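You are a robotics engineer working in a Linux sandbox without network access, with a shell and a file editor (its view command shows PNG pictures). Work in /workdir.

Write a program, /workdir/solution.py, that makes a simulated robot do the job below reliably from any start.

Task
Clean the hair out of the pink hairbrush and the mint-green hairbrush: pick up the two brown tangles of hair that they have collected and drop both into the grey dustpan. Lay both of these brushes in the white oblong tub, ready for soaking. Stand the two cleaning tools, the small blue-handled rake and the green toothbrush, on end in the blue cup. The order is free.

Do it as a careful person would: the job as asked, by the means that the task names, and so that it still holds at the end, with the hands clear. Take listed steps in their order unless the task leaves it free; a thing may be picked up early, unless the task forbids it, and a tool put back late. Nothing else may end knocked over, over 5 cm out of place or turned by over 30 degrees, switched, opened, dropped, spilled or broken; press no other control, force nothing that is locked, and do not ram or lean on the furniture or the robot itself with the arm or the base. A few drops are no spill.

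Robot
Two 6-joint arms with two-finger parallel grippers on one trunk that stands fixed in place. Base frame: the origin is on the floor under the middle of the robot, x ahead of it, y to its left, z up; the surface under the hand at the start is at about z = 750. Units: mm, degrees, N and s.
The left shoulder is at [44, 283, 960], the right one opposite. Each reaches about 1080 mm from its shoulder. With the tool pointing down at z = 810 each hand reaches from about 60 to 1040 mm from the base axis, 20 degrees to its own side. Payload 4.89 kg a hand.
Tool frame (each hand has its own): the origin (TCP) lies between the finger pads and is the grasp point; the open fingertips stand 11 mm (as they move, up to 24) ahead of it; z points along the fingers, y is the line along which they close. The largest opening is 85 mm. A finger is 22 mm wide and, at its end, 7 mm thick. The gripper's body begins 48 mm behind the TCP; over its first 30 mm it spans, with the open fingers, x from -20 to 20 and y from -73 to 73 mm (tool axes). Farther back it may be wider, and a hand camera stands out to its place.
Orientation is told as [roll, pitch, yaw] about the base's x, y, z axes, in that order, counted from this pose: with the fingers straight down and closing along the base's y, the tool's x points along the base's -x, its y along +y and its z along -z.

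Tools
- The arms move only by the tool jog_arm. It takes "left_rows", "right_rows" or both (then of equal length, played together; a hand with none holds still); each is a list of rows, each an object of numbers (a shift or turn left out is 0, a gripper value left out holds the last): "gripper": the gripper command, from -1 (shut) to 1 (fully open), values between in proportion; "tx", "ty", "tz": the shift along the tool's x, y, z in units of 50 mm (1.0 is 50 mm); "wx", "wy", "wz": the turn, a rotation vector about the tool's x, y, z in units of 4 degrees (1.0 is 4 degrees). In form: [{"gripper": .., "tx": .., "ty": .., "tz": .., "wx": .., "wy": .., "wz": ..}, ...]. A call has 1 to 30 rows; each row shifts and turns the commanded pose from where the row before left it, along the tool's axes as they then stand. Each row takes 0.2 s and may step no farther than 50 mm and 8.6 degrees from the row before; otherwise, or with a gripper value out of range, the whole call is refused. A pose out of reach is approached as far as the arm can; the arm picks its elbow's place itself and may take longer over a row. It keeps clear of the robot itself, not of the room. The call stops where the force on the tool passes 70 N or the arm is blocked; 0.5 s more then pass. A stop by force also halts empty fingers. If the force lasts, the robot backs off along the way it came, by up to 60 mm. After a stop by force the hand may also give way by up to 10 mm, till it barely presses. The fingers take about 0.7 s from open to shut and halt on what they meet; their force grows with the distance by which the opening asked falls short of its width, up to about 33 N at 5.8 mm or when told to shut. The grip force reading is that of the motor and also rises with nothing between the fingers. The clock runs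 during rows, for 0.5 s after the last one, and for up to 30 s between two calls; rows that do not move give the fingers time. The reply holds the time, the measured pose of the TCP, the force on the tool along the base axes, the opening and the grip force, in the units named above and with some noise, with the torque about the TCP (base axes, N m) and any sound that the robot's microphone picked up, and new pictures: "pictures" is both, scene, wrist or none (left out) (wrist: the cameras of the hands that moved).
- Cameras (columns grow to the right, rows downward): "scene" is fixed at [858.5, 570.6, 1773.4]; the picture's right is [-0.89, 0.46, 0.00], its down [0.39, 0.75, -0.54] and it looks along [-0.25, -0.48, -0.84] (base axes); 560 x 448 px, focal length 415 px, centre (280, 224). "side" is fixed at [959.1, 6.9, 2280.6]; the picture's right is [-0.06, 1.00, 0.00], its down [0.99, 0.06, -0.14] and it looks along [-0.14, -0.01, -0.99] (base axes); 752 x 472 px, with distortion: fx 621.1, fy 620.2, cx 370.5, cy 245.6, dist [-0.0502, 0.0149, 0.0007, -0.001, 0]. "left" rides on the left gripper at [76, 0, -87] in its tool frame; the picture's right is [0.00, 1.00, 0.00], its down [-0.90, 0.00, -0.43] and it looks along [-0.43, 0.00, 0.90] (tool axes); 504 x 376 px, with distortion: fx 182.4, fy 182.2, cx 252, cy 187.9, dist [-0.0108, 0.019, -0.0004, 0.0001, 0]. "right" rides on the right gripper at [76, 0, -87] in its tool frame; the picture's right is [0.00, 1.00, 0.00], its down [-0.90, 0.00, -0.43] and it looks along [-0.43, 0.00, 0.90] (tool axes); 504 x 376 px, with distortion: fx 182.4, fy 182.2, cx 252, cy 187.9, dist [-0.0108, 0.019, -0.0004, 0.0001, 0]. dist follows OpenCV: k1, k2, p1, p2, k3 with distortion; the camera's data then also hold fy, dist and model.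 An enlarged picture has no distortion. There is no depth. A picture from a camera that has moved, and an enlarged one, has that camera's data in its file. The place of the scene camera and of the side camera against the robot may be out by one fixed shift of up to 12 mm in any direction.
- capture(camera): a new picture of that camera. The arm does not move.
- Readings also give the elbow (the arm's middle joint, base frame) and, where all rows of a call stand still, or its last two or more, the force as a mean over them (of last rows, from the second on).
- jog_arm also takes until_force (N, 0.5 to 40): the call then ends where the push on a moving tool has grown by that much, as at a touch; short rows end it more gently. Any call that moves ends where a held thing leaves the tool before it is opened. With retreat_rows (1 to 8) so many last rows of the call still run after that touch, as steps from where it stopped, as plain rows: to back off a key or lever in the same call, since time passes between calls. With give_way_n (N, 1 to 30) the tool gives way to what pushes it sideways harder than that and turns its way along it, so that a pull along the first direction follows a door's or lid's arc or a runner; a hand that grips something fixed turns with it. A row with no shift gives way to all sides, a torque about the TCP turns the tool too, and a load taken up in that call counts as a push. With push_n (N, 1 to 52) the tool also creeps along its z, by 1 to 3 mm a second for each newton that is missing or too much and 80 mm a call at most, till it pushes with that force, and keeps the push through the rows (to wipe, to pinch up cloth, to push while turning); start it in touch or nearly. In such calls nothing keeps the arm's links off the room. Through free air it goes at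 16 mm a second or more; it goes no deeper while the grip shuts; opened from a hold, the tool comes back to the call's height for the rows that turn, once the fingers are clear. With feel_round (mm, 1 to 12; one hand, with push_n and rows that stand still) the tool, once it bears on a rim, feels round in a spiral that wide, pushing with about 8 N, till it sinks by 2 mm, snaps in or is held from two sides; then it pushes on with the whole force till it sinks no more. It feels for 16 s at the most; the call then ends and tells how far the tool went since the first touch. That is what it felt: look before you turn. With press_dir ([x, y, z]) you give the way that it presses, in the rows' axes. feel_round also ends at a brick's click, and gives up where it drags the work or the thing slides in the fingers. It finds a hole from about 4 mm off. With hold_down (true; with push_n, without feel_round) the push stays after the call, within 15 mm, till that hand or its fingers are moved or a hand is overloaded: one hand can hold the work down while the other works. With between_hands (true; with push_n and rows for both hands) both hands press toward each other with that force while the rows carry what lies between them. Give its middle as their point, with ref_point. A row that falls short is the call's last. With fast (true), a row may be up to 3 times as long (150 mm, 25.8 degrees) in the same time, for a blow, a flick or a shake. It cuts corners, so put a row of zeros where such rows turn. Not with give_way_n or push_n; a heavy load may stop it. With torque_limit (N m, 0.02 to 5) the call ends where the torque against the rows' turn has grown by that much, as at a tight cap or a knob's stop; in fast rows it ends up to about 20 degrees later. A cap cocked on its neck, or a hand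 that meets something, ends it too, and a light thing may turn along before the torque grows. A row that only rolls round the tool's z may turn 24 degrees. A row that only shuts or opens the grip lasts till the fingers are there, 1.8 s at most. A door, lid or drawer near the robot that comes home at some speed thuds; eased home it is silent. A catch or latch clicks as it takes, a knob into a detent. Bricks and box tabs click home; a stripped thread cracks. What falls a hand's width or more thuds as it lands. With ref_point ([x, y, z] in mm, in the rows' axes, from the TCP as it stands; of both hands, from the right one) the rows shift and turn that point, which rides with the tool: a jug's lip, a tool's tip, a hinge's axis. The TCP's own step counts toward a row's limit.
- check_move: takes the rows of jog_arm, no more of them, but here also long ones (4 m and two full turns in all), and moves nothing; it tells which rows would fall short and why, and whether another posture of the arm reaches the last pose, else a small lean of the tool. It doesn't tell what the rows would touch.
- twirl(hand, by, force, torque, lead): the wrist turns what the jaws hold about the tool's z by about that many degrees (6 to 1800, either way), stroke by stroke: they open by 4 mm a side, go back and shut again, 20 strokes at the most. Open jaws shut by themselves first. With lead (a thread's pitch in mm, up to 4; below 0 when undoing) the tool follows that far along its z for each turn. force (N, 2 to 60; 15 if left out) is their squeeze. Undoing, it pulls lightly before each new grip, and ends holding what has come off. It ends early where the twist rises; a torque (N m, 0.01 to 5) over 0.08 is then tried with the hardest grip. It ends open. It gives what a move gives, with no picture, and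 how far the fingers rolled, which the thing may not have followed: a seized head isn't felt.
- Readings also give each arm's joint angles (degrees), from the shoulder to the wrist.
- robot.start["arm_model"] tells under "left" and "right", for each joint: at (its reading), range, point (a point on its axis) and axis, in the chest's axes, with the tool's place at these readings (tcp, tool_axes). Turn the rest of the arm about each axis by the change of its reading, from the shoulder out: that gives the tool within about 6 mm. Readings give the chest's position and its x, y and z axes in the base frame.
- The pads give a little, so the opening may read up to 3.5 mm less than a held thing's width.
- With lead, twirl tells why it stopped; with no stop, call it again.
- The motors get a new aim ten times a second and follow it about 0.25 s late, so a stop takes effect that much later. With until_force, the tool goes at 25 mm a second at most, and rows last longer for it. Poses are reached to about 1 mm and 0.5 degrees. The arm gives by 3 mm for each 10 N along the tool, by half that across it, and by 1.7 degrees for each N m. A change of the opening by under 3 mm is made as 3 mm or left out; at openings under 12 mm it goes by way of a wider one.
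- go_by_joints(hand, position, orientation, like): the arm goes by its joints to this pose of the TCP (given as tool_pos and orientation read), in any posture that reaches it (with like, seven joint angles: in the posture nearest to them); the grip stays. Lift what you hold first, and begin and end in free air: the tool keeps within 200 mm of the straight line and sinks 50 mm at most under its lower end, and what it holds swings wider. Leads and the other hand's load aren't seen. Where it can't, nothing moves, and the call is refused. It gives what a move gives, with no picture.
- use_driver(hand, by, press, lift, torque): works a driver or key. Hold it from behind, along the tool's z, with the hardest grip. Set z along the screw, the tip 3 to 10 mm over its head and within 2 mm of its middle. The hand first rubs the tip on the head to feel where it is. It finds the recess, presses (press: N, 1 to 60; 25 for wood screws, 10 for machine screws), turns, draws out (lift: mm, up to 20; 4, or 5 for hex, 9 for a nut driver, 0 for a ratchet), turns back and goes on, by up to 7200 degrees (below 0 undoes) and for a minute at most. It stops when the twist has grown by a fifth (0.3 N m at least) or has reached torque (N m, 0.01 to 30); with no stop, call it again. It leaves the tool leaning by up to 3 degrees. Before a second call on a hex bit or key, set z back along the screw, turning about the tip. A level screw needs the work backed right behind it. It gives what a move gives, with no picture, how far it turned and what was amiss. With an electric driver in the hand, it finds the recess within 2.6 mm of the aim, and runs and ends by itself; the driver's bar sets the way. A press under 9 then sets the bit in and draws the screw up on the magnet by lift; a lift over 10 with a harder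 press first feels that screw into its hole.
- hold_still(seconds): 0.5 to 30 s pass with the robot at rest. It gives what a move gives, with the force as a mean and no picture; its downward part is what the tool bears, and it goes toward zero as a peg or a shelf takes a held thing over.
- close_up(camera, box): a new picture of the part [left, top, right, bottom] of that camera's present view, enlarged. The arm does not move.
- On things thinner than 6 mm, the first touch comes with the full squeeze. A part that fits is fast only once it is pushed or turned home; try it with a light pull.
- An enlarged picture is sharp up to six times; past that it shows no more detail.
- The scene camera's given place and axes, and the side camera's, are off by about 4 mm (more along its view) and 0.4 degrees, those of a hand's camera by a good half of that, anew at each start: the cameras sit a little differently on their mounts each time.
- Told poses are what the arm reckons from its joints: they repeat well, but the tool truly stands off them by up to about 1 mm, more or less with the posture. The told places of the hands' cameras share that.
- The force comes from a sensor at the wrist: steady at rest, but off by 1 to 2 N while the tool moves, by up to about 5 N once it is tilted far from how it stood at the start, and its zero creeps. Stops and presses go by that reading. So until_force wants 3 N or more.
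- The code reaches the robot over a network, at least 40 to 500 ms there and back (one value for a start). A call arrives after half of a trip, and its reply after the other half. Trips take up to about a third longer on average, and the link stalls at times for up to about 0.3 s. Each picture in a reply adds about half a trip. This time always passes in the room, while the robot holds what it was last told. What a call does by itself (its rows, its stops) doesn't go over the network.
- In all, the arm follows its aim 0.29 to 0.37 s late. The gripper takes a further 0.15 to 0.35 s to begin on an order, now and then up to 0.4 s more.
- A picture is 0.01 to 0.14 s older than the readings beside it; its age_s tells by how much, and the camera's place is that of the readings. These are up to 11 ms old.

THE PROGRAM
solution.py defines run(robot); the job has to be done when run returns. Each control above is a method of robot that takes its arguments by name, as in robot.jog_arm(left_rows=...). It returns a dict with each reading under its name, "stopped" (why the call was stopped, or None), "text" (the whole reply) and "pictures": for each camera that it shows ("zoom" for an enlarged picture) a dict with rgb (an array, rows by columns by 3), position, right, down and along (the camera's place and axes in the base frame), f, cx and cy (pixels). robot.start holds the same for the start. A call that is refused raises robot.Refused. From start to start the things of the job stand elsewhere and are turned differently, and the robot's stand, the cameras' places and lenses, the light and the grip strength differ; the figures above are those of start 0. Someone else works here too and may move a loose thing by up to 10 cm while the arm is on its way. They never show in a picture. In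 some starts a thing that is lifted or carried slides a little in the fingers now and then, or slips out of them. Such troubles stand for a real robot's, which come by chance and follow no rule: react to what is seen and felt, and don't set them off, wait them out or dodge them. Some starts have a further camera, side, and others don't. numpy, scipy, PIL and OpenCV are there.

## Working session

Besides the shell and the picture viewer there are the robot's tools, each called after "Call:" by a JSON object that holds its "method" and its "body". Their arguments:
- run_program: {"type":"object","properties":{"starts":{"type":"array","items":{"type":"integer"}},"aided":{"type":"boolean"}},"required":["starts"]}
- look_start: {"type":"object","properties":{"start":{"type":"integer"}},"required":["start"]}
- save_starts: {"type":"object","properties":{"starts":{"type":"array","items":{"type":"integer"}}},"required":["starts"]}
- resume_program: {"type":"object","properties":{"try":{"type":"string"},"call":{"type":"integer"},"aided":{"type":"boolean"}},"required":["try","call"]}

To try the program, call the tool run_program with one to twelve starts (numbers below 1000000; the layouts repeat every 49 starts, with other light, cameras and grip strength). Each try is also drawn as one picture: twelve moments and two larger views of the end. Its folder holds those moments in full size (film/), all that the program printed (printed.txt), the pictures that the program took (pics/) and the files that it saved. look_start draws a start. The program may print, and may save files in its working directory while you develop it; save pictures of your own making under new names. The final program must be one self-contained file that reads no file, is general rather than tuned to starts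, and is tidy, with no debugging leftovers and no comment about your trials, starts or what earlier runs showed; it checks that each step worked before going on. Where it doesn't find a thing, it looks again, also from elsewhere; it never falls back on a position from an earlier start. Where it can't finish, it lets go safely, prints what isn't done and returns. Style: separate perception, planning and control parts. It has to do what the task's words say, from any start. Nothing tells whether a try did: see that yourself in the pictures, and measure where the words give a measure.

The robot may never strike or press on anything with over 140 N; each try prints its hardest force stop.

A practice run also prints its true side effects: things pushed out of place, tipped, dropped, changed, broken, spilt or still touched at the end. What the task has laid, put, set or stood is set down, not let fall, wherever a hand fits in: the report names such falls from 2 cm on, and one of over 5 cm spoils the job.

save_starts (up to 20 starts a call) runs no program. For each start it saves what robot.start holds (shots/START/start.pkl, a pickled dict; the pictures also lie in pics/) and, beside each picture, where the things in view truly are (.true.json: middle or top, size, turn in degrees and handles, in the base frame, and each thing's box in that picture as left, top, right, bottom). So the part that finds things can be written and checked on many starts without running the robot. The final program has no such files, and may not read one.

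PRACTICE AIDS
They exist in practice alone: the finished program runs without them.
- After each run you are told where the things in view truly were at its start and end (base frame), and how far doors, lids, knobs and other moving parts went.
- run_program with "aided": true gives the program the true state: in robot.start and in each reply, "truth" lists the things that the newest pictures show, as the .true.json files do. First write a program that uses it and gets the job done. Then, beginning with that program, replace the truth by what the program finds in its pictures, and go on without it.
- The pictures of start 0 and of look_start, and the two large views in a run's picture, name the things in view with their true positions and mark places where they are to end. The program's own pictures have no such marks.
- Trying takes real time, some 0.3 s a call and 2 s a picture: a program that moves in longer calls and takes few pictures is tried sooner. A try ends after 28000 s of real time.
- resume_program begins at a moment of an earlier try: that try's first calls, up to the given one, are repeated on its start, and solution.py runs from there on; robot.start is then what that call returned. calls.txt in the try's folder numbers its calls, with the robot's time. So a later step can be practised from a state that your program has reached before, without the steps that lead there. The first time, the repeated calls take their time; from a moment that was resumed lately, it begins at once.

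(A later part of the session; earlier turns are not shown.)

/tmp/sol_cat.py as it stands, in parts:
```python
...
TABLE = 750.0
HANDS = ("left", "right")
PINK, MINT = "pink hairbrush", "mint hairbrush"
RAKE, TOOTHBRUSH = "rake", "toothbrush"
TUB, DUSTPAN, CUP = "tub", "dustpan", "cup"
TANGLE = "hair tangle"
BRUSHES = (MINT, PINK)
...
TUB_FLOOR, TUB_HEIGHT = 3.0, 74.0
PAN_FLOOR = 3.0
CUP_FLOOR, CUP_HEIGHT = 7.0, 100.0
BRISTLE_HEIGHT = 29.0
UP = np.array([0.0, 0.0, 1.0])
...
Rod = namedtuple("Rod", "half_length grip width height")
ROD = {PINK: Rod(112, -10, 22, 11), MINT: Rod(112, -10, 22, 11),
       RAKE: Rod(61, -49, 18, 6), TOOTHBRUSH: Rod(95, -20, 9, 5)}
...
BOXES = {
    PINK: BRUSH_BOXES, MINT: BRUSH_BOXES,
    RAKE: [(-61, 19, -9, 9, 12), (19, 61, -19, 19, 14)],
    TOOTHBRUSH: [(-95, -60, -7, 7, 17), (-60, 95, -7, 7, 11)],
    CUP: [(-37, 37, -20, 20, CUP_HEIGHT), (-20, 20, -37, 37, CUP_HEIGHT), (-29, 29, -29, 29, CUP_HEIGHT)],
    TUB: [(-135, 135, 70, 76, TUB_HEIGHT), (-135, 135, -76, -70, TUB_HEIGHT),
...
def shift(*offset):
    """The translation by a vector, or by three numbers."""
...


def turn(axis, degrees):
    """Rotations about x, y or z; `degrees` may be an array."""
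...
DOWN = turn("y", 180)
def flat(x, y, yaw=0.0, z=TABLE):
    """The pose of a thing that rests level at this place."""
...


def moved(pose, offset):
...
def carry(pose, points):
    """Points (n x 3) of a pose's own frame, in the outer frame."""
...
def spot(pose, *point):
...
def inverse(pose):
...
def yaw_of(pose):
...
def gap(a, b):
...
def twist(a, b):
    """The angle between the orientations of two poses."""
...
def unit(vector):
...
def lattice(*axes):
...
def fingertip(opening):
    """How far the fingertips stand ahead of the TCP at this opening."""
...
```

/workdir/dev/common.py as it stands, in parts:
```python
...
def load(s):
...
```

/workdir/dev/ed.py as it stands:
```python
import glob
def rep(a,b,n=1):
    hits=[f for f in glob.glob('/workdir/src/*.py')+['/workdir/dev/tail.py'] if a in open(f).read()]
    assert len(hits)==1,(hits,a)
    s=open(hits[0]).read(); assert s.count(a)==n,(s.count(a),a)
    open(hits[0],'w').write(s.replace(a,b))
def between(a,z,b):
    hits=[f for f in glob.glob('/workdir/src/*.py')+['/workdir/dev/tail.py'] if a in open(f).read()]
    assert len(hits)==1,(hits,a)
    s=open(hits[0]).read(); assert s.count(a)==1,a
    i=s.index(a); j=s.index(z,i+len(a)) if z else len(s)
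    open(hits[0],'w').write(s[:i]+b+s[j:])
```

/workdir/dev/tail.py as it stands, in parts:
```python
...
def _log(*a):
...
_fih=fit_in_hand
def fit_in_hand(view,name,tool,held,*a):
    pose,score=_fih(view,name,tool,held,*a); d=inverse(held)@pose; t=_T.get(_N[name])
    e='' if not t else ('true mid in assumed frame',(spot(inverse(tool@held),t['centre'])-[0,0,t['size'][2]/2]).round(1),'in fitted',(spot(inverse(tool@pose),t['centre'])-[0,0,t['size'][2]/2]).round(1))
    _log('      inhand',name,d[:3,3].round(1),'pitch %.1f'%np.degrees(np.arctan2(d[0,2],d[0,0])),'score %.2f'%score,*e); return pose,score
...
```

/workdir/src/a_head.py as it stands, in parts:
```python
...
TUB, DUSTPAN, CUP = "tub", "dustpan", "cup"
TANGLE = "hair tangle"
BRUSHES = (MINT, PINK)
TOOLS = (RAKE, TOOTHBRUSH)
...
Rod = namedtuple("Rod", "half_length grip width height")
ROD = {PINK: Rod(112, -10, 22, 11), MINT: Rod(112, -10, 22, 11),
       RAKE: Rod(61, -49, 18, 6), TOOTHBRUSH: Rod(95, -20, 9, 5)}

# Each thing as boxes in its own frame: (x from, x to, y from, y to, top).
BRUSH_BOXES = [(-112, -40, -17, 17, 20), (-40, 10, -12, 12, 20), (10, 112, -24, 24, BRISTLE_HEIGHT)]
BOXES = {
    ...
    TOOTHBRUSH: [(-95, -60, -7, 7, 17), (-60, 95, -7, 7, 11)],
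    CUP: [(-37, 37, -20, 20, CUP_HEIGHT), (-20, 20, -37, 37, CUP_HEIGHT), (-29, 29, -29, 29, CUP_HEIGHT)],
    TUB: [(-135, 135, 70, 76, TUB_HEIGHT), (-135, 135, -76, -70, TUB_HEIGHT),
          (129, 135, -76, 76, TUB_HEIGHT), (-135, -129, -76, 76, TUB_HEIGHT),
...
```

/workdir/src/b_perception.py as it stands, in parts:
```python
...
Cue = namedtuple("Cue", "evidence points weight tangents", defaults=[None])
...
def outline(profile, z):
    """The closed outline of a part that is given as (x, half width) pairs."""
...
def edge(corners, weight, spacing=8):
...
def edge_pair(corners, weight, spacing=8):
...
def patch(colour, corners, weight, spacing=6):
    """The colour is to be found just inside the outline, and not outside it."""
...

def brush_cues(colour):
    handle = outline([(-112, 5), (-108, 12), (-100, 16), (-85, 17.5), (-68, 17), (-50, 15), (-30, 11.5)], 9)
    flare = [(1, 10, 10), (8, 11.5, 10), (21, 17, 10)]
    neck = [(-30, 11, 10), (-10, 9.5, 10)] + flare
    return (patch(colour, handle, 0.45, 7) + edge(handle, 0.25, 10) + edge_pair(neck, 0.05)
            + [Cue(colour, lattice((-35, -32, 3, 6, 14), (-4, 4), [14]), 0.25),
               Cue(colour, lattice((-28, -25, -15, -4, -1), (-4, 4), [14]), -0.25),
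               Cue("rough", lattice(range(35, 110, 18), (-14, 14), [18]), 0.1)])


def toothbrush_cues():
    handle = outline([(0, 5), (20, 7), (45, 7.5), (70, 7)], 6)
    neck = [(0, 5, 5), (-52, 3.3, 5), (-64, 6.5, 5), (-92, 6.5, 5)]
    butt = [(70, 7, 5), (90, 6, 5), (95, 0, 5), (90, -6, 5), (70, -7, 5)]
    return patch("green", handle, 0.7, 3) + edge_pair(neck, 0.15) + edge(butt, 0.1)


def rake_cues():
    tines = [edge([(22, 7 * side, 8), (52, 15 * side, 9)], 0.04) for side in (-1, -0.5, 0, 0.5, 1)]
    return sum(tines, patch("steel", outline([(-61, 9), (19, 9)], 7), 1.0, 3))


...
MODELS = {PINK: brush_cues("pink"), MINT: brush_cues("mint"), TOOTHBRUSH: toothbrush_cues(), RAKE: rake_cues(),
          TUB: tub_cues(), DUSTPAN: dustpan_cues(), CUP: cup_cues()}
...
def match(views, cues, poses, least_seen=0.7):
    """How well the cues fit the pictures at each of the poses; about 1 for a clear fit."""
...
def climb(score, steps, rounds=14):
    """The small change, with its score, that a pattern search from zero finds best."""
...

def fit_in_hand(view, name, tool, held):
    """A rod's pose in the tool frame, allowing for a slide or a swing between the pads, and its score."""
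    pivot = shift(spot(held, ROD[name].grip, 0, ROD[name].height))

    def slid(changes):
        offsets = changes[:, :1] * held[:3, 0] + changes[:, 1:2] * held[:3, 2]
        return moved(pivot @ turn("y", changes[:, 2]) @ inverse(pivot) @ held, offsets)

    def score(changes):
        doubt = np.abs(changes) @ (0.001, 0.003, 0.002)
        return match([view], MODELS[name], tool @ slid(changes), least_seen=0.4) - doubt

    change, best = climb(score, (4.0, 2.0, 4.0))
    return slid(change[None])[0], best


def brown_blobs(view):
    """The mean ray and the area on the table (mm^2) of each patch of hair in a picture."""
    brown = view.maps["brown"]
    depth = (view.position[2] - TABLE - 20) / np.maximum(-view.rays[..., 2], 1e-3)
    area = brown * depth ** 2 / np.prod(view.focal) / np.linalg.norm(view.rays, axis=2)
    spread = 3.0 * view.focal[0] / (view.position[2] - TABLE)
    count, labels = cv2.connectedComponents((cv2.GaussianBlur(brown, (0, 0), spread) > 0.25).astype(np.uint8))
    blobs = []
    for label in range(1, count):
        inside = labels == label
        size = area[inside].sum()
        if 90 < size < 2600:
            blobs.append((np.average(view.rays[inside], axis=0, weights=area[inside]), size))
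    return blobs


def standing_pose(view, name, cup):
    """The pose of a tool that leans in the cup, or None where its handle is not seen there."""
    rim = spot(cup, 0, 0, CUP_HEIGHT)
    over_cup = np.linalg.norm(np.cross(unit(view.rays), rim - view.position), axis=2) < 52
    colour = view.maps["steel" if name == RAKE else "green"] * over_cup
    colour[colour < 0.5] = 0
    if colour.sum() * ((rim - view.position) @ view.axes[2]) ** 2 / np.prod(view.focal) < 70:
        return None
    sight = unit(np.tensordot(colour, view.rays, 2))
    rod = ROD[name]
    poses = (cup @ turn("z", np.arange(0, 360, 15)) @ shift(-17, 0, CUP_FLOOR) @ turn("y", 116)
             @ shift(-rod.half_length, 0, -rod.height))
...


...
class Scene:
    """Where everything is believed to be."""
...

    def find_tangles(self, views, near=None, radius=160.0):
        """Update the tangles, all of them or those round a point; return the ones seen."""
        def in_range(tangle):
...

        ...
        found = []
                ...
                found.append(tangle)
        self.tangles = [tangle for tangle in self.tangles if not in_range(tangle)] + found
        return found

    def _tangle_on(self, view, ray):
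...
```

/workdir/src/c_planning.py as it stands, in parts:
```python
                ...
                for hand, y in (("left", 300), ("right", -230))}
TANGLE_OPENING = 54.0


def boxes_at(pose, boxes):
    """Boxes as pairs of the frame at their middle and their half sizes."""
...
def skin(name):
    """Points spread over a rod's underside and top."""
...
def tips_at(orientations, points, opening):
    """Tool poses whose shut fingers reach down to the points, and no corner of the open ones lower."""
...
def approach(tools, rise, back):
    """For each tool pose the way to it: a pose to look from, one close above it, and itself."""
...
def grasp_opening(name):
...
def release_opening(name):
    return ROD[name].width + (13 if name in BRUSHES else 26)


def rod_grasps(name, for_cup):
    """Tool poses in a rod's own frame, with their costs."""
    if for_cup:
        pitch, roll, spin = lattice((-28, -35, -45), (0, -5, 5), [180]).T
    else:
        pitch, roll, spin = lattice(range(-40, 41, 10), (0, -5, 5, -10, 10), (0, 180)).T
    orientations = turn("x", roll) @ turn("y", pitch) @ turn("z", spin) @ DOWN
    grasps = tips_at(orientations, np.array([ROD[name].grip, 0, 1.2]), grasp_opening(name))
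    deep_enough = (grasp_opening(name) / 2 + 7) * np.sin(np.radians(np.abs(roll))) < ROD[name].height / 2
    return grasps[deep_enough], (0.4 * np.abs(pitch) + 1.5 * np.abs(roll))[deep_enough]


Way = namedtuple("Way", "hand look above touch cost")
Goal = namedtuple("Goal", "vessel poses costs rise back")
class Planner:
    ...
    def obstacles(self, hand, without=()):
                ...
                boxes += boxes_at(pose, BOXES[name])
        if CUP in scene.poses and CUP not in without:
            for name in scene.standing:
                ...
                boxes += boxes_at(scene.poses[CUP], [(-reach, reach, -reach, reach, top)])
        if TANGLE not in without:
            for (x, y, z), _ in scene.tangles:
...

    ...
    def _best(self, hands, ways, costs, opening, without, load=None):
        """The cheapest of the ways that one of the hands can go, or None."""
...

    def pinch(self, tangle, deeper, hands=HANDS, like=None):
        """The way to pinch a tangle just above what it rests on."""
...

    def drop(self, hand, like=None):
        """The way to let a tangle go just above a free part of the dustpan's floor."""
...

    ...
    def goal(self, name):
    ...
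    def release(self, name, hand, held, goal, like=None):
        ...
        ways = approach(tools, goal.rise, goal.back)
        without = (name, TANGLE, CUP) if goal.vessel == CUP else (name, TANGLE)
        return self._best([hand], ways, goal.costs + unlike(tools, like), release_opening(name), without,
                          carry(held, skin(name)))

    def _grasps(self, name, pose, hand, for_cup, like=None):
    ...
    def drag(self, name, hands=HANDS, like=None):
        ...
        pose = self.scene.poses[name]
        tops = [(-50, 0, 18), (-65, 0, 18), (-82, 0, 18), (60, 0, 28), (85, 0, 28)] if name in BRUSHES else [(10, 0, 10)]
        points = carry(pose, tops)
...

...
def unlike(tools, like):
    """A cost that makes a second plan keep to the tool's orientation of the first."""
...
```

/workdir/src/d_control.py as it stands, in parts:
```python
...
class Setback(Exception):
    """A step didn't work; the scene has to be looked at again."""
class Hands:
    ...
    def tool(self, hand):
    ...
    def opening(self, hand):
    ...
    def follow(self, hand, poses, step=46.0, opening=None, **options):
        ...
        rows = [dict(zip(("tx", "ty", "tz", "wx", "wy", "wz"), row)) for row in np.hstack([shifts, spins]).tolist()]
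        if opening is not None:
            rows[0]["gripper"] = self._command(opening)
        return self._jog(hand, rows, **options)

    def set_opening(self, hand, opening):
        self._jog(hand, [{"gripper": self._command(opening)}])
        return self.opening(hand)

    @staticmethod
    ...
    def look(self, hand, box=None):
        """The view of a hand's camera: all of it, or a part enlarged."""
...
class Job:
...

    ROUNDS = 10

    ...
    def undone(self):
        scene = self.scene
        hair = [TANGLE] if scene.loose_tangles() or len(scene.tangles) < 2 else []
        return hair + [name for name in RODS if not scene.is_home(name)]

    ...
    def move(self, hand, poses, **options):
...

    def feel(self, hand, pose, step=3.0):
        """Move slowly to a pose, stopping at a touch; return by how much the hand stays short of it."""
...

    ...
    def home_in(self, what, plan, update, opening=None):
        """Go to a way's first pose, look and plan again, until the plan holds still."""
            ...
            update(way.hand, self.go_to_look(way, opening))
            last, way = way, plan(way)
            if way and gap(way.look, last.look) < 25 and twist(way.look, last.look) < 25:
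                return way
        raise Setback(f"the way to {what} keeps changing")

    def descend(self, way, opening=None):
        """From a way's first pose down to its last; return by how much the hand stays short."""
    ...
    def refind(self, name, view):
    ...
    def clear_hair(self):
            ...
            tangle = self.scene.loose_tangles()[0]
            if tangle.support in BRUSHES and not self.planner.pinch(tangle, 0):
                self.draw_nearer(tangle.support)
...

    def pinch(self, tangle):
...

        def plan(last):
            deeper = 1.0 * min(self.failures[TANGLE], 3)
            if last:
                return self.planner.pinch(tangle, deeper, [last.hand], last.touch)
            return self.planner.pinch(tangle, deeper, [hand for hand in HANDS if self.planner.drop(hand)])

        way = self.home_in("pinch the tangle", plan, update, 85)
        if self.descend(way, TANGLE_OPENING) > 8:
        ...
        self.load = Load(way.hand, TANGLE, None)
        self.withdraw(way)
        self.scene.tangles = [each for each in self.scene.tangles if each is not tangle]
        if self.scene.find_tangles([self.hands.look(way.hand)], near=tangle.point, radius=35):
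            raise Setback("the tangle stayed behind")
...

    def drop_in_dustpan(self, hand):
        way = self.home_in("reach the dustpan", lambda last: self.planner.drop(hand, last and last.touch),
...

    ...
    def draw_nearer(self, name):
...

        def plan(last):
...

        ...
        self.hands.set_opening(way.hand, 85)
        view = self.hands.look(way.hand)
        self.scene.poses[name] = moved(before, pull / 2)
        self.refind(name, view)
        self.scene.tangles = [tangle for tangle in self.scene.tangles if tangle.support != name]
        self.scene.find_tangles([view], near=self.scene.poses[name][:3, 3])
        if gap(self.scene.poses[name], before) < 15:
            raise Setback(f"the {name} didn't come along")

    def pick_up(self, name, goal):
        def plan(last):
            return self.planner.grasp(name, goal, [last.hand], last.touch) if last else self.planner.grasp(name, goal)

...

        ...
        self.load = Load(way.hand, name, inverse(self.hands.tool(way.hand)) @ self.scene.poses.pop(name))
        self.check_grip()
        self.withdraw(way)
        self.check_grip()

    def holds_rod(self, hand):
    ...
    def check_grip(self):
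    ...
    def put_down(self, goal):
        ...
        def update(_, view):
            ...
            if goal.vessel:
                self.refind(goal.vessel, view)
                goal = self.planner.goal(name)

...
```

View /workdir/viz/s.png

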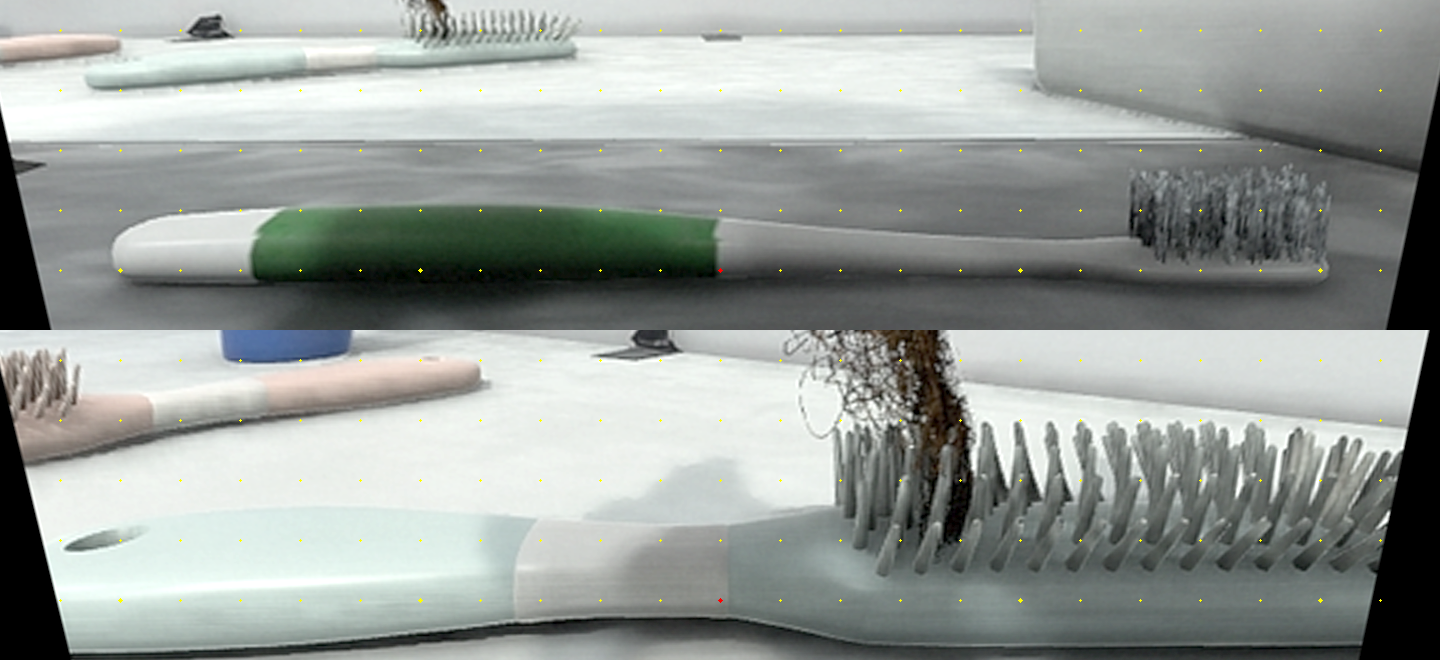

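```bash
cd /workdir; mkdir -p bak; cp -r src bak/src_$(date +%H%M); sed -i "s#glob.glob('/workdir/src/\*.py')+\['/workdir/dev/tail.py'\]#glob.glob('/workdir/src/*.py')#" dev/ed.py; cd dev; python3 - <<'E'
from ed import *
between('ROD = {PINK','# Each thing as boxes','''ROD = {PINK: Rod(112, -10, 22, 6), MINT: Rod(112, -10, 22, 6),
       RAKE: Rod(61, -47, 18, 6), TOOTHBRUSH: Rod(95, -9, 10, 4)}

''')
rep('(-112, -40, -17, 17, 20), (-40, 10, -12, 12, 20)','(-112, -40, -17, 17, 14), (-40, 10, -12, 12, 14)')
between('def brush_cues','def rake_cues','''def brush_cues(colour):
    handle = outline([(-112, 5), (-108, 12), (-100, 16), (-85, 17.5), (-68, 17), (-50, 15), (-30, 12)], 7)
    neck = [(-30, 12, 7), (-10, 10.5, 7), (1, 10.5, 7), (8, 12, 7), (21, 17, 7)]
    head = range(48, 105, 8)
    return (patch(colour, handle, 0.4, 7) + edge(handle, 0.25, 10) + edge_pair(neck, 0.05)
            + [Cue(colour, lattice((-36, -33, 3, 6, 14), (-4, 4), [12]), 0.25),
               Cue(colour, lattice((-29, -26, -15, -4, -1), (-4, 4), [12]), -0.25),
               Cue(colour, lattice(head, (-10, 0, 10), [13]), 0.15),
               Cue(colour, np.vstack([lattice(head, (-29, 29), [13]), lattice([118], range(-9, 10, 3), [9])]), -0.15),
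               Cue("rough", lattice(range(35, 110, 18), (-14, 14), [18]), 0.1)])


def toothbrush_cues():
    handle = outline([(0, 5.5), (20, 7), (45, 7.5), (71, 7)], 6)
    neck = [(0, 5.5, 4), (-52, 3.3, 3), (-64, 6.5, 3), (-92, 6.5, 3)]
    butt = [(70, 7, 5), (90, 6, 4), (95, 0, 4), (90, -6, 4), (70, -7, 5)]
    return patch("green", handle, 0.7, 3) + edge_pair(neck, 0.15) + edge(butt, 0.1)


''')
between('def fit_in_hand','def brown_blobs','''def fit_in_hand(view, name, tool, held):
    """A rod's pose in the tool frame, allowing for a slide or a swing between the pads, and its score."""
    pivot = shift(spot(held, ROD[name].grip, 0, ROD[name].height))

    def slid(changes):
        along, swing, aside = changes.T
        return pivot @ turn("y", swing) @ inverse(pivot) @ held @ flat(along, aside, 0 * along, 0)

    def score(changes):
        doubt = np.abs(changes) @ (0.001, 0.002, 0.002)
        return match([view], MODELS[name], tool @ slid(changes), least_seen=0.4) - doubt

    change, best = climb(score, (4.0, 4.0, 1.0))
    return slid(change[None])[0], best


''')
rep('''    def find_tangles(self, views, near=None''','''    def still_lies(self, view, name):
        """Whether a rod still lies flat, about where it was, in a view that may show only a part of it."""
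        pose = self.poses[name]
        nudged = pose @ flat(*lattice(range(-12, 13, 3), range(-18, 19, 2), range(-12, 13, 2)).T, 0)
        return match([view], MODELS[name], nudged, least_seen=0.3).max() > self.LEAST_SCORE[name]

    def find_tangles(self, views, near=None''')
rep('''        self.tangles = [tangle for tangle in self.tangles if not in_range(tangle)] + found
        return found
''','''        others = [tangle for tangle in self.tangles if not in_range(tangle)]
        self.tangles = sorted(others + found, key=lambda each: (each.support is None, abs(each.point[1])))[:TANGLES]
        return found
''')
rep('TANGLE = "hair tangle"\n','TANGLE, TANGLES = "hair tangle", 2\n')
rep('len(scene.tangles) < 2','len(scene.tangles) < TANGLES')
rep('''def standing_pose(''','''def hair_at(view, point):
    """Whether hair is seen within a fingertip's width of a point."""
    near = np.linalg.norm(np.cross(unit(view.rays), point - view.position), axis=2) < 20
    return view.maps["brown"][near].sum() > 4


def standing_pose(''')
# planning
rep('''    return ROD[name].width + (13 if name in BRUSHES else 26)''','''    return ROD[name].width + (11 if name in BRUSHES else 26)''')
between('def rod_grasps','Way = namedtuple','''def rod_grasps(name, for_cup):
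    """Tool poses in a rod's own frame, with the fingertips down on the table, and their costs."""
    if for_cup:
        pitch, roll, spin = lattice((-28, -35, -45), [0], [180]).T
    else:
        pitch, roll, spin = lattice(range(-40, 41, 10), (0, -5, 5) if name in BRUSHES else [0], (0, 180)).T
    orientations = turn("x", roll) @ turn("y", pitch) @ turn("z", spin) @ DOWN
    tips = np.array([ROD[name].grip, 0, 0.3 if name in BRUSHES else -0.7])
    handle_unseen = (spin == 180) == (name in BRUSHES)
    return tips_at(orientations, tips, grasp_opening(name)), 0.5 * np.abs(pitch) + 3 * np.abs(roll) + 8 * handle_unseen


''')
rep('''        without = (name, TANGLE, CUP) if goal.vessel == CUP else (name, TANGLE)
        return self._best([hand], ways, goal.costs + unlike(tools, like), release_opening(name), without,
                          carry(held, skin(name)))
''','''        costs = goal.costs + unlike(tools, like)
        if goal.vessel:
            ways, costs = self._looking_past_load(ways, costs, goal.vessel)
        return self._best([hand], ways, costs, release_opening(name), (name, TANGLE, goal.vessel and goal.vessel + " top"),
                          carry(held, skin(name)))

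    @staticmethod
    def _looking_past_load(ways, costs, vessel):
        """The ways, each with several first poses from which the vessel is seen beside the load."""
        above = ways[:, 1]
        if vessel == CUP:
            looks = [(above @ shift(0, aside, -40) @ turn("y", 22), 0) for aside in (50, -50)]
        else:
            uphill = above[:, :3, 1] * np.sign(above[:, 2:3, 1])
            looks = [(moved(ways[:, 0], aside * uphill), cost) for aside, cost in ((100, 0), (50, 15), (0, 30))]
        return (np.concatenate([np.concatenate([look[:, None], ways[:, 1:]], axis=1) for look, _ in looks]),
                np.concatenate([costs + cost for _, cost in looks]))
''')
rep('''(name, TANGLE, goal.vessel and goal.vessel + " top"),
                          carry(held, skin(name)))''','''without, carry(held, skin(name)))''')
rep('''        costs = goal.costs + unlike(tools, like)
''','''        costs = goal.costs + unlike(tools, like)
        without = (name, TANGLE, CUP_BERTH) if goal.vessel == CUP else (name, TANGLE)
''')
between('''        if CUP in scene.poses and CUP not in without:''','''        if TANGLE not in without''','''        if CUP in scene.poses:
            for angle in range(45, 360, 45):
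                boxes += boxes_at(scene.poses[CUP] @ turn("z", angle), BOXES[CUP])
            for name, pose in scene.standing.items():
                length = 2 * ROD[name].half_length
                if CUP_BERTH not in without:
                    boxes += boxes_at(scene.poses[CUP], [(*(0.45 * length * np.array([-1, 1, -1, 1])), length)])
                elif pose is not None:
                    boxes += boxes_at(pose, [(-length / 2, length / 2 - CUP_HEIGHT, -15, 15, 12)])
''')
between('    CUP: [(-37, 37, -20','    TUB: [(-135, 135, 70','''    CUP: [(31, 37, -15, 15, CUP_HEIGHT)],
''')
rep('(x from, x to, y from, y to, top).','(x from, x to, y from, y to, top). The cup\'s is an eighth of its wall.')
rep('TANGLE_OPENING = 54.0\n','TANGLE_OPENING = 54.0\nCUP_BERTH = "the room that a tool in the cup may lean into"\n')
between('    def pinch(self, tangle, deeper','    def drop(self','''    def pinch(self, tangle, retry=0, hands=HANDS, like=None):
        """The way to pinch a tangle right above what it rests on; each retry aims a little differently."""
        heading, point, spins = 0.0, np.r_[tangle.point[:2], TABLE + FLOORS.get(tangle.support, 0) + 0.5], range(0, 360, 15)
        upright = False
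        if tangle.support in BRUSHES:
            brush = self.scene.poses[tangle.support]
            heading, upright = yaw_of(brush), tangle.support == MINT
            point = point + (-3 - retry % 3) * brush[:3, 0] + (BRISTLE_HEIGHT - 2.5 - retry % 2) * UP
        if upright:
            # Hair that stands in the bristles is prised loose by fingers that shut across the brush.
            spins = [side + spin for side in (0, 180) for spin in (-20, -10, 0)]
        spin, pitch, roll = lattice(spins, range(-30, 31, 5), (0, -6, 6, -12, 12)).T
        orientations = turn("z", heading + spin) @ turn("y", pitch) @ turn("x", roll) @ DOWN
        costs = 0.7 * np.abs(pitch) + 1.5 * np.abs(roll) + unlike(orientations, like)
        if tangle.support in BRUSHES:
            costs += 10 * (1 - np.cos(np.radians(spin))) + 15 * np.abs(np.sin(np.radians(spin + 10 * upright)))
            costs[np.abs(pitch) > 15] = np.inf
            tools = moved(orientations, point - fingertip(10) * orientations[:, :3, 2])
        else:
            costs[np.abs(roll) > 0] = np.inf
            tools = tips_at(orientations, point, TANGLE_OPENING)
        without = (TANGLE, tangle.support) if tangle.support in BRUSHES else (TANGLE,)
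        return self._best(hands, approach(tools, 40, 55), costs, TANGLE_OPENING, without)

''')
rep('TANGLE_OPENING = 54.0\n','TANGLE_OPENING = 54.0\nFLOORS = {TUB: TUB_FLOOR, DUSTPAN: PAN_FLOOR}\n')
rep('tops = [(-50, 0, 18), (-65, 0, 18), (-82, 0, 18), (60, 0, 28), (85, 0, 28)]','tops = [(-50, 0, 13), (-65, 0, 13), (-82, 0, 13), (60, 0, 27), (85, 0, 27)]')
# control
rep('''            last, way = way, plan(way)
            if way and gap(way.look, last.look) < 25 and twist(way.look, last.look) < 25:
                return way''','''            tool, way = self.hands.tool(way.hand), plan(way)
            if way and gap(way.look, tool) < 25 and twist(way.look, tool) < 25:
                return way''')
rep('''        if opening is not None:
            self.hands.set_opening(way.hand, opening)
        self.move(way.hand, [way.look, way.above], step=25)
        return self.feel(way.hand, way.touch)

    def withdraw(self, way):
        self.move(way.hand, [way.above, way.look], step=20)
''','''        self.move(way.hand, [way.look, way.above], step=20, opening=opening)
        self.hands.look(way.hand)
        return self.feel(way.hand, way.touch)

    def withdraw(self, way, opening=None):
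        if opening is None:
            self.move(way.hand, [way.above, way.look], step=15)
        else:
            self.move(way.hand, [way.above], step=20)
            self.move(way.hand, [way.look], step=20, opening=opening)
''')
rep('def feel(self, hand, pose, step=3.0)','def feel(self, hand, pose, step=4.0)')
rep('''            self.withdraw(way)
            self.hands.set_opening(hand, 85)
''','''            self.withdraw(way, 85)
''')
rep('''                self.refind(goal.vessel, view)
''','''                self.refind(goal.vessel, view.without(name, self.hands.tool(hand) @ self.load.pose))
''')
rep('''        self.check_grip()
        laid =''','''        self.check_grip()
        self.hands.look(hand)
        laid =''')
rep('''        self.check_grip()
        self.withdraw(way)
''','''        self.check_grip()
        self.hands.look(way.hand)
        self.withdraw(way)
''')
rep('ROUNDS = 10','ROUNDS = 4')
rep('not self.planner.pinch(tangle, 0)','not self.planner.pinch(tangle)')
between('''            deeper = 1.0 * min''','''        way = self.home_in("pinch''','''            if last:
                return self.planner.pinch(tangle, self.failures[TANGLE], [last.hand], last.touch)
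            return self.planner.pinch(tangle, self.failures[TANGLE], [hand for hand in HANDS if self.planner.drop(hand)])

''')
between('''        self.scene.tangles = [each for each in self.scene.tangles if each is not tangle]''','    def drop_in_dustpan','''        view = self.hands.look(way.hand)
        if tangle.support in BRUSHES and not self.scene.still_lies(view, tangle.support):
            self.descend(way)
            self.hands.set_opening(way.hand, TANGLE_OPENING)
            raise Setback("the brush came up with the hair")
        if self.hands.opening(way.hand) < 0.3 and not hair_at(view, spot(way.look, 0, 0, fingertip(0))):
            raise Setback("there is no hair in the fingers")
        self.scene.tangles = [each for each in self.scene.tangles if each is not tangle]
        return way.hand

''')
E
cd ..; cat >> dev/tail.py <<'E'
_sl=Scene.still_lies
def _sl2(s,v,n):
    r=_sl(s,v,n); _log('      still_lies',n,r); return r
Scene.still_lies=_sl2
E
cd dev; python3 t_plan.py | cut -c1-220
```

```text
0 738 1 T r t0 c0 | T l t15 c11 | mint l t10 c22>t22 c16 | pink relay r t0 c0 l t10 c24>t22 c17 | rake relay r t0 c7 r t28 c22>t62 c8 | toot r t28 c38>t62 c9 1s
1 746 0 T None drag r t20 c3 | T r t15 c10 | mint l t10 c26>t22 c16 | pink DRAG r t20 c3  | rake l t28 c27>t62 c12 | toot r t28 c25>t62 c8 0s
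2 596 0 T r t0 c0 | T r t0 c5 | mint r t0 c22>t20 c17 | pink r t0 c17>t20 c17 | rake l t28 c29>t62 c11 | toot r t28 c25>t62 c9 2s
3 744 0 T None drag r t40 c23 | T None drag l t25 c-14 | mint l t30 c70>t36 c16 | pink DRAG r t40 c6  | rake relay l t0 c3 l t28 c25>t62 c8 | toot l t28 c24>t62 c9 1s
4 540 0 T r t0 c4 | T l t0 c4 | mint l t0 c20>t20 c15 | pink l t11 c43>t23 c12 | rake relay l t30 c26 l t45 c29>t45 c6 | toot relay l t10 c14 l t28 c25>t62 c9 1s
5 544 1 T r t0 c3 | T l t0 c2 | mint l t0 c19>t20 c17 | pink r t0 c28>t15 c24 | rake l t28 c38>t62 c8 | toot l t28 c24>t62 c9 1s
6 742 0 T r t0 c5 | T l t12 c24 | mint l t11 c44>t22 c13 | pink l t21 c53>t29 c14 | rake r t28 c29>t62 c8 | toot relay l t0 c12 l t28 c32>t62 c11 1s
7 742 0 T r t0 c3 | T l t15 c17 | mint l t10 c23>t22 c16 | pink relay r t0 c4 l t10 c25>t22 c17 | rake r t28 c29>t62 c8 | toot r t28 c30>t62 c9 1s
8 796 0 T None drag r t20 c-16 | T None drag l t35 c11 | mint DRAG l t40 c9  | pink relay r t30 c17 l t10 c24>t22 c18 | rake relay l t0 c3 r t28 c28>t62 c7 | toot r t28 c29>t62 c9 1s
9 744 0 T r t10 c8 | T None drag l t35 c-9 | mint DRAG l t35 c-9  | pink l t21 c64>t28 c14 | rake l t28 c28>t62 c10 | toot l t28 c29>t62 c11 1s
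10 646 0 T r t0 c0 | T r t12 c33 | mint DRAG r t25 c-13  | pink r t0 c26>t20 c26 | rake l t28 c28>t62 c13 | toot relay r t0 c3 l t28 c33>t62 c15 1s
11 590 0 T r t19 c52 | T r t0 c1 | mint l t0 c18>t20 c17 | pink l t30 c57>t36 c20 | rake l t28 c23>t62 c8 | toot l t28 c25>t62 c9 3s
12 644 0 T l t0 c6 | T l t10 c13 | mint l t20 c34>t28 c17 | pink l t10 c30>t22 c15 | rake l t28 c25>t62 c8 | toot relay l t10 c17 l t28 c25>t62 c9 1s
13 744 0 T r t0 c6 | T l t19 c43 | mint relay l t40 c45 l t10 c31>t22 c19 | pink l t30 c60>t33 c32 | rake r t28 c26>t62 c7 | toot relay l t0 c1 r t28 c26>t62 c9 1s
14 794 0 T r t16 c39 | T l t6 c17 | mint l t10 c30>t22 c18 | pink DRAG r t30 c4  | rake l t28 c48>t68 c29 | toot r t28 c30>t62 c9 0s
15 792 0 T r t0 c10 | T l t19 c43 | mint relay r t30 c35 l t0 c17>t20 c16 | pink relay r t20 c22 l t10 c28>t22 c17 | rake r t28 c28>t62 c7 | toot relay l t0 c6 r t28 c28>t62 c9 1s
16 640 0 T r t0 c0 | T r t0 c3 | mint r t0 c19>t20 c16 | pink r t0 c16>t20 c16 | rake relay r t20 c17 r t28 c26>t62 c8 | toot r t28 c24>t62 c9 1s
17 592 0 T l t19 c51 | T l t0 c3 | mint l t0 c18>t20 c17 | pink DRAG r t25 c-2  | rake relay l t10 c14 l t28 c28>t62 c7 | toot l t28 c25>t62 c9 1s
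18 794 0 T r t0 c5 | T l t0 c10 | mint l t10 c30>t22 c17 | pink relay r t0 c6 l t0 c34>t15 c34 | rake relay l t0 c10 r t28 c31>t62 c10 | toot r t28 c32>t62 c11 1s
19 742 0 T r t0 c6 | T l t0 c8 | mint l t10 c29>t22 c16 | pink relay r t0 c10 l t10 c36>t18 c29 | rake r t28 c28>t62 c7 | toot r t28 c25>t62 c9 1s
20 540 0 T r t0 c3 | T l t0 c4 | mint DRAG l t0 c23  | pink r t0 c43>t26 c39 | rake l t28 c21>t62 c7 | toot DRAG None  1s
21 594 0 T r t0 c3 | T r t12 c31 | mint DRAG r t5 c-22  | pink r t0 c51>t26 c47 | rake relay l t20 c13 l t28 c24>t62 c9 | toot l t28 c25>t62 c11 1s
22 598 1 T r t0 c3 | T r t15 c19 | mint r t30 c54>t39 c26 | pink l t0 c19>t20 c17 | rake r t28 c40>t62 c8 | toot relay l t10 c9 r t28 c25>t62 c9 1s
23 748 0 T l t0 c6 | T l t5 c14 | mint l t10 c32>t22 c16 | pink l t20 c34>t28 c17 | rake l t28 c43>t68 c26 | toot relay r t0 c5 r t28 c24>t62 c9 1s
24 694 0 T l t5 c6 | T l t19 c40 | mint l t10 c30>t22 c16 | pink l t0 c17>t20 c16 | rake r t28 c29>t62 c8 | toot l t28 c23>t62 c9 1s
25 746 0 T r t6 c16 | T l t15 c19 | mint l t10 c25>t22 c16 | pink relay r t20 c32 l t0 c24>t20 c17 | rake l t28 c26>t62 c7 | toot l t28 c27>t62 c9 1s
26 794 0 T r t15 c29 | T l t15 c22 | mint l t30 c50>t36 c22 | pink DRAG r t30 c-3  | rake relay l t10 c10 l t28 c22>t62 c8 | toot l t28 c31>t62 c9 1s
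27 698 0 T r t15 c23 | T l t5 c10 | mint l t0 c22>t20 c17 | pink relay r t10 c11 l t10 c34>t18 c28 | rake relay r t0 c5 l t28 c26>t62 c8 | toot r t28 c30>t62 c9 1s
28 596 0 T r t0 c5 | T l t15 c16 | mint l t20 c34>t28 c17 | pink r t0 c38>t26 c33 | rake relay l t20 c17 l t28 c22>t62 c7 | toot l t28 c24>t62 c9 1s
29 650 1 T r t0 c10 | T r t15 c20 | mint l t30 c63>t36 c21 | pink l t30 c50>t36 c21 | rake r t28 c28>t62 c8 | toot r t28 c25>t62 c9 1s
30 546 0 T r t0 c2 | T r t0 c3 | mint l t10 c23>t22 c16 | pink relay r t0 c4 l t10 c23>t22 c17 | rake l t28 c24>t62 c7 | toot l t28 c25>t62 c8 4s
31 650 1 T r t0 c1 | T None drag r t30 c6 | mint DRAG r t35 c5  | pink l t10 c26>t22 c18 | rake relay l t0 c4 r t28 c25>t62 c7 | toot r t28 c25>t62 c9 1s
32 738 0 T r t15 c16 | T l t10 c15 | mint l t20 c43>t25 c22 | pink relay r t20 c14 l t10 c29>t28 c24 | rake l t28 c28>t62 c8 | toot relay r t0 c4 l t28 c26>t62 c9 2s
33 698 0 T None drag r t30 c-4 | T l t0 c3 | mint l t0 c17>t20 c16 | pink relay r t40 c54 l t0 c19>t20 c16 | rake l t28 c25>t62 c8 | toot l t28 c23>t62 c9 1s
34 698 0 T r t5 c6 | T l t15 c22 | mint l t30 c45>t36 c23 | pink l t10 c38>t18 c33 | rake relay l t0 c2 r t28 c28>t62 c8 | toot relay l t0 c1 r t28 c27>t62 c9 1s
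```

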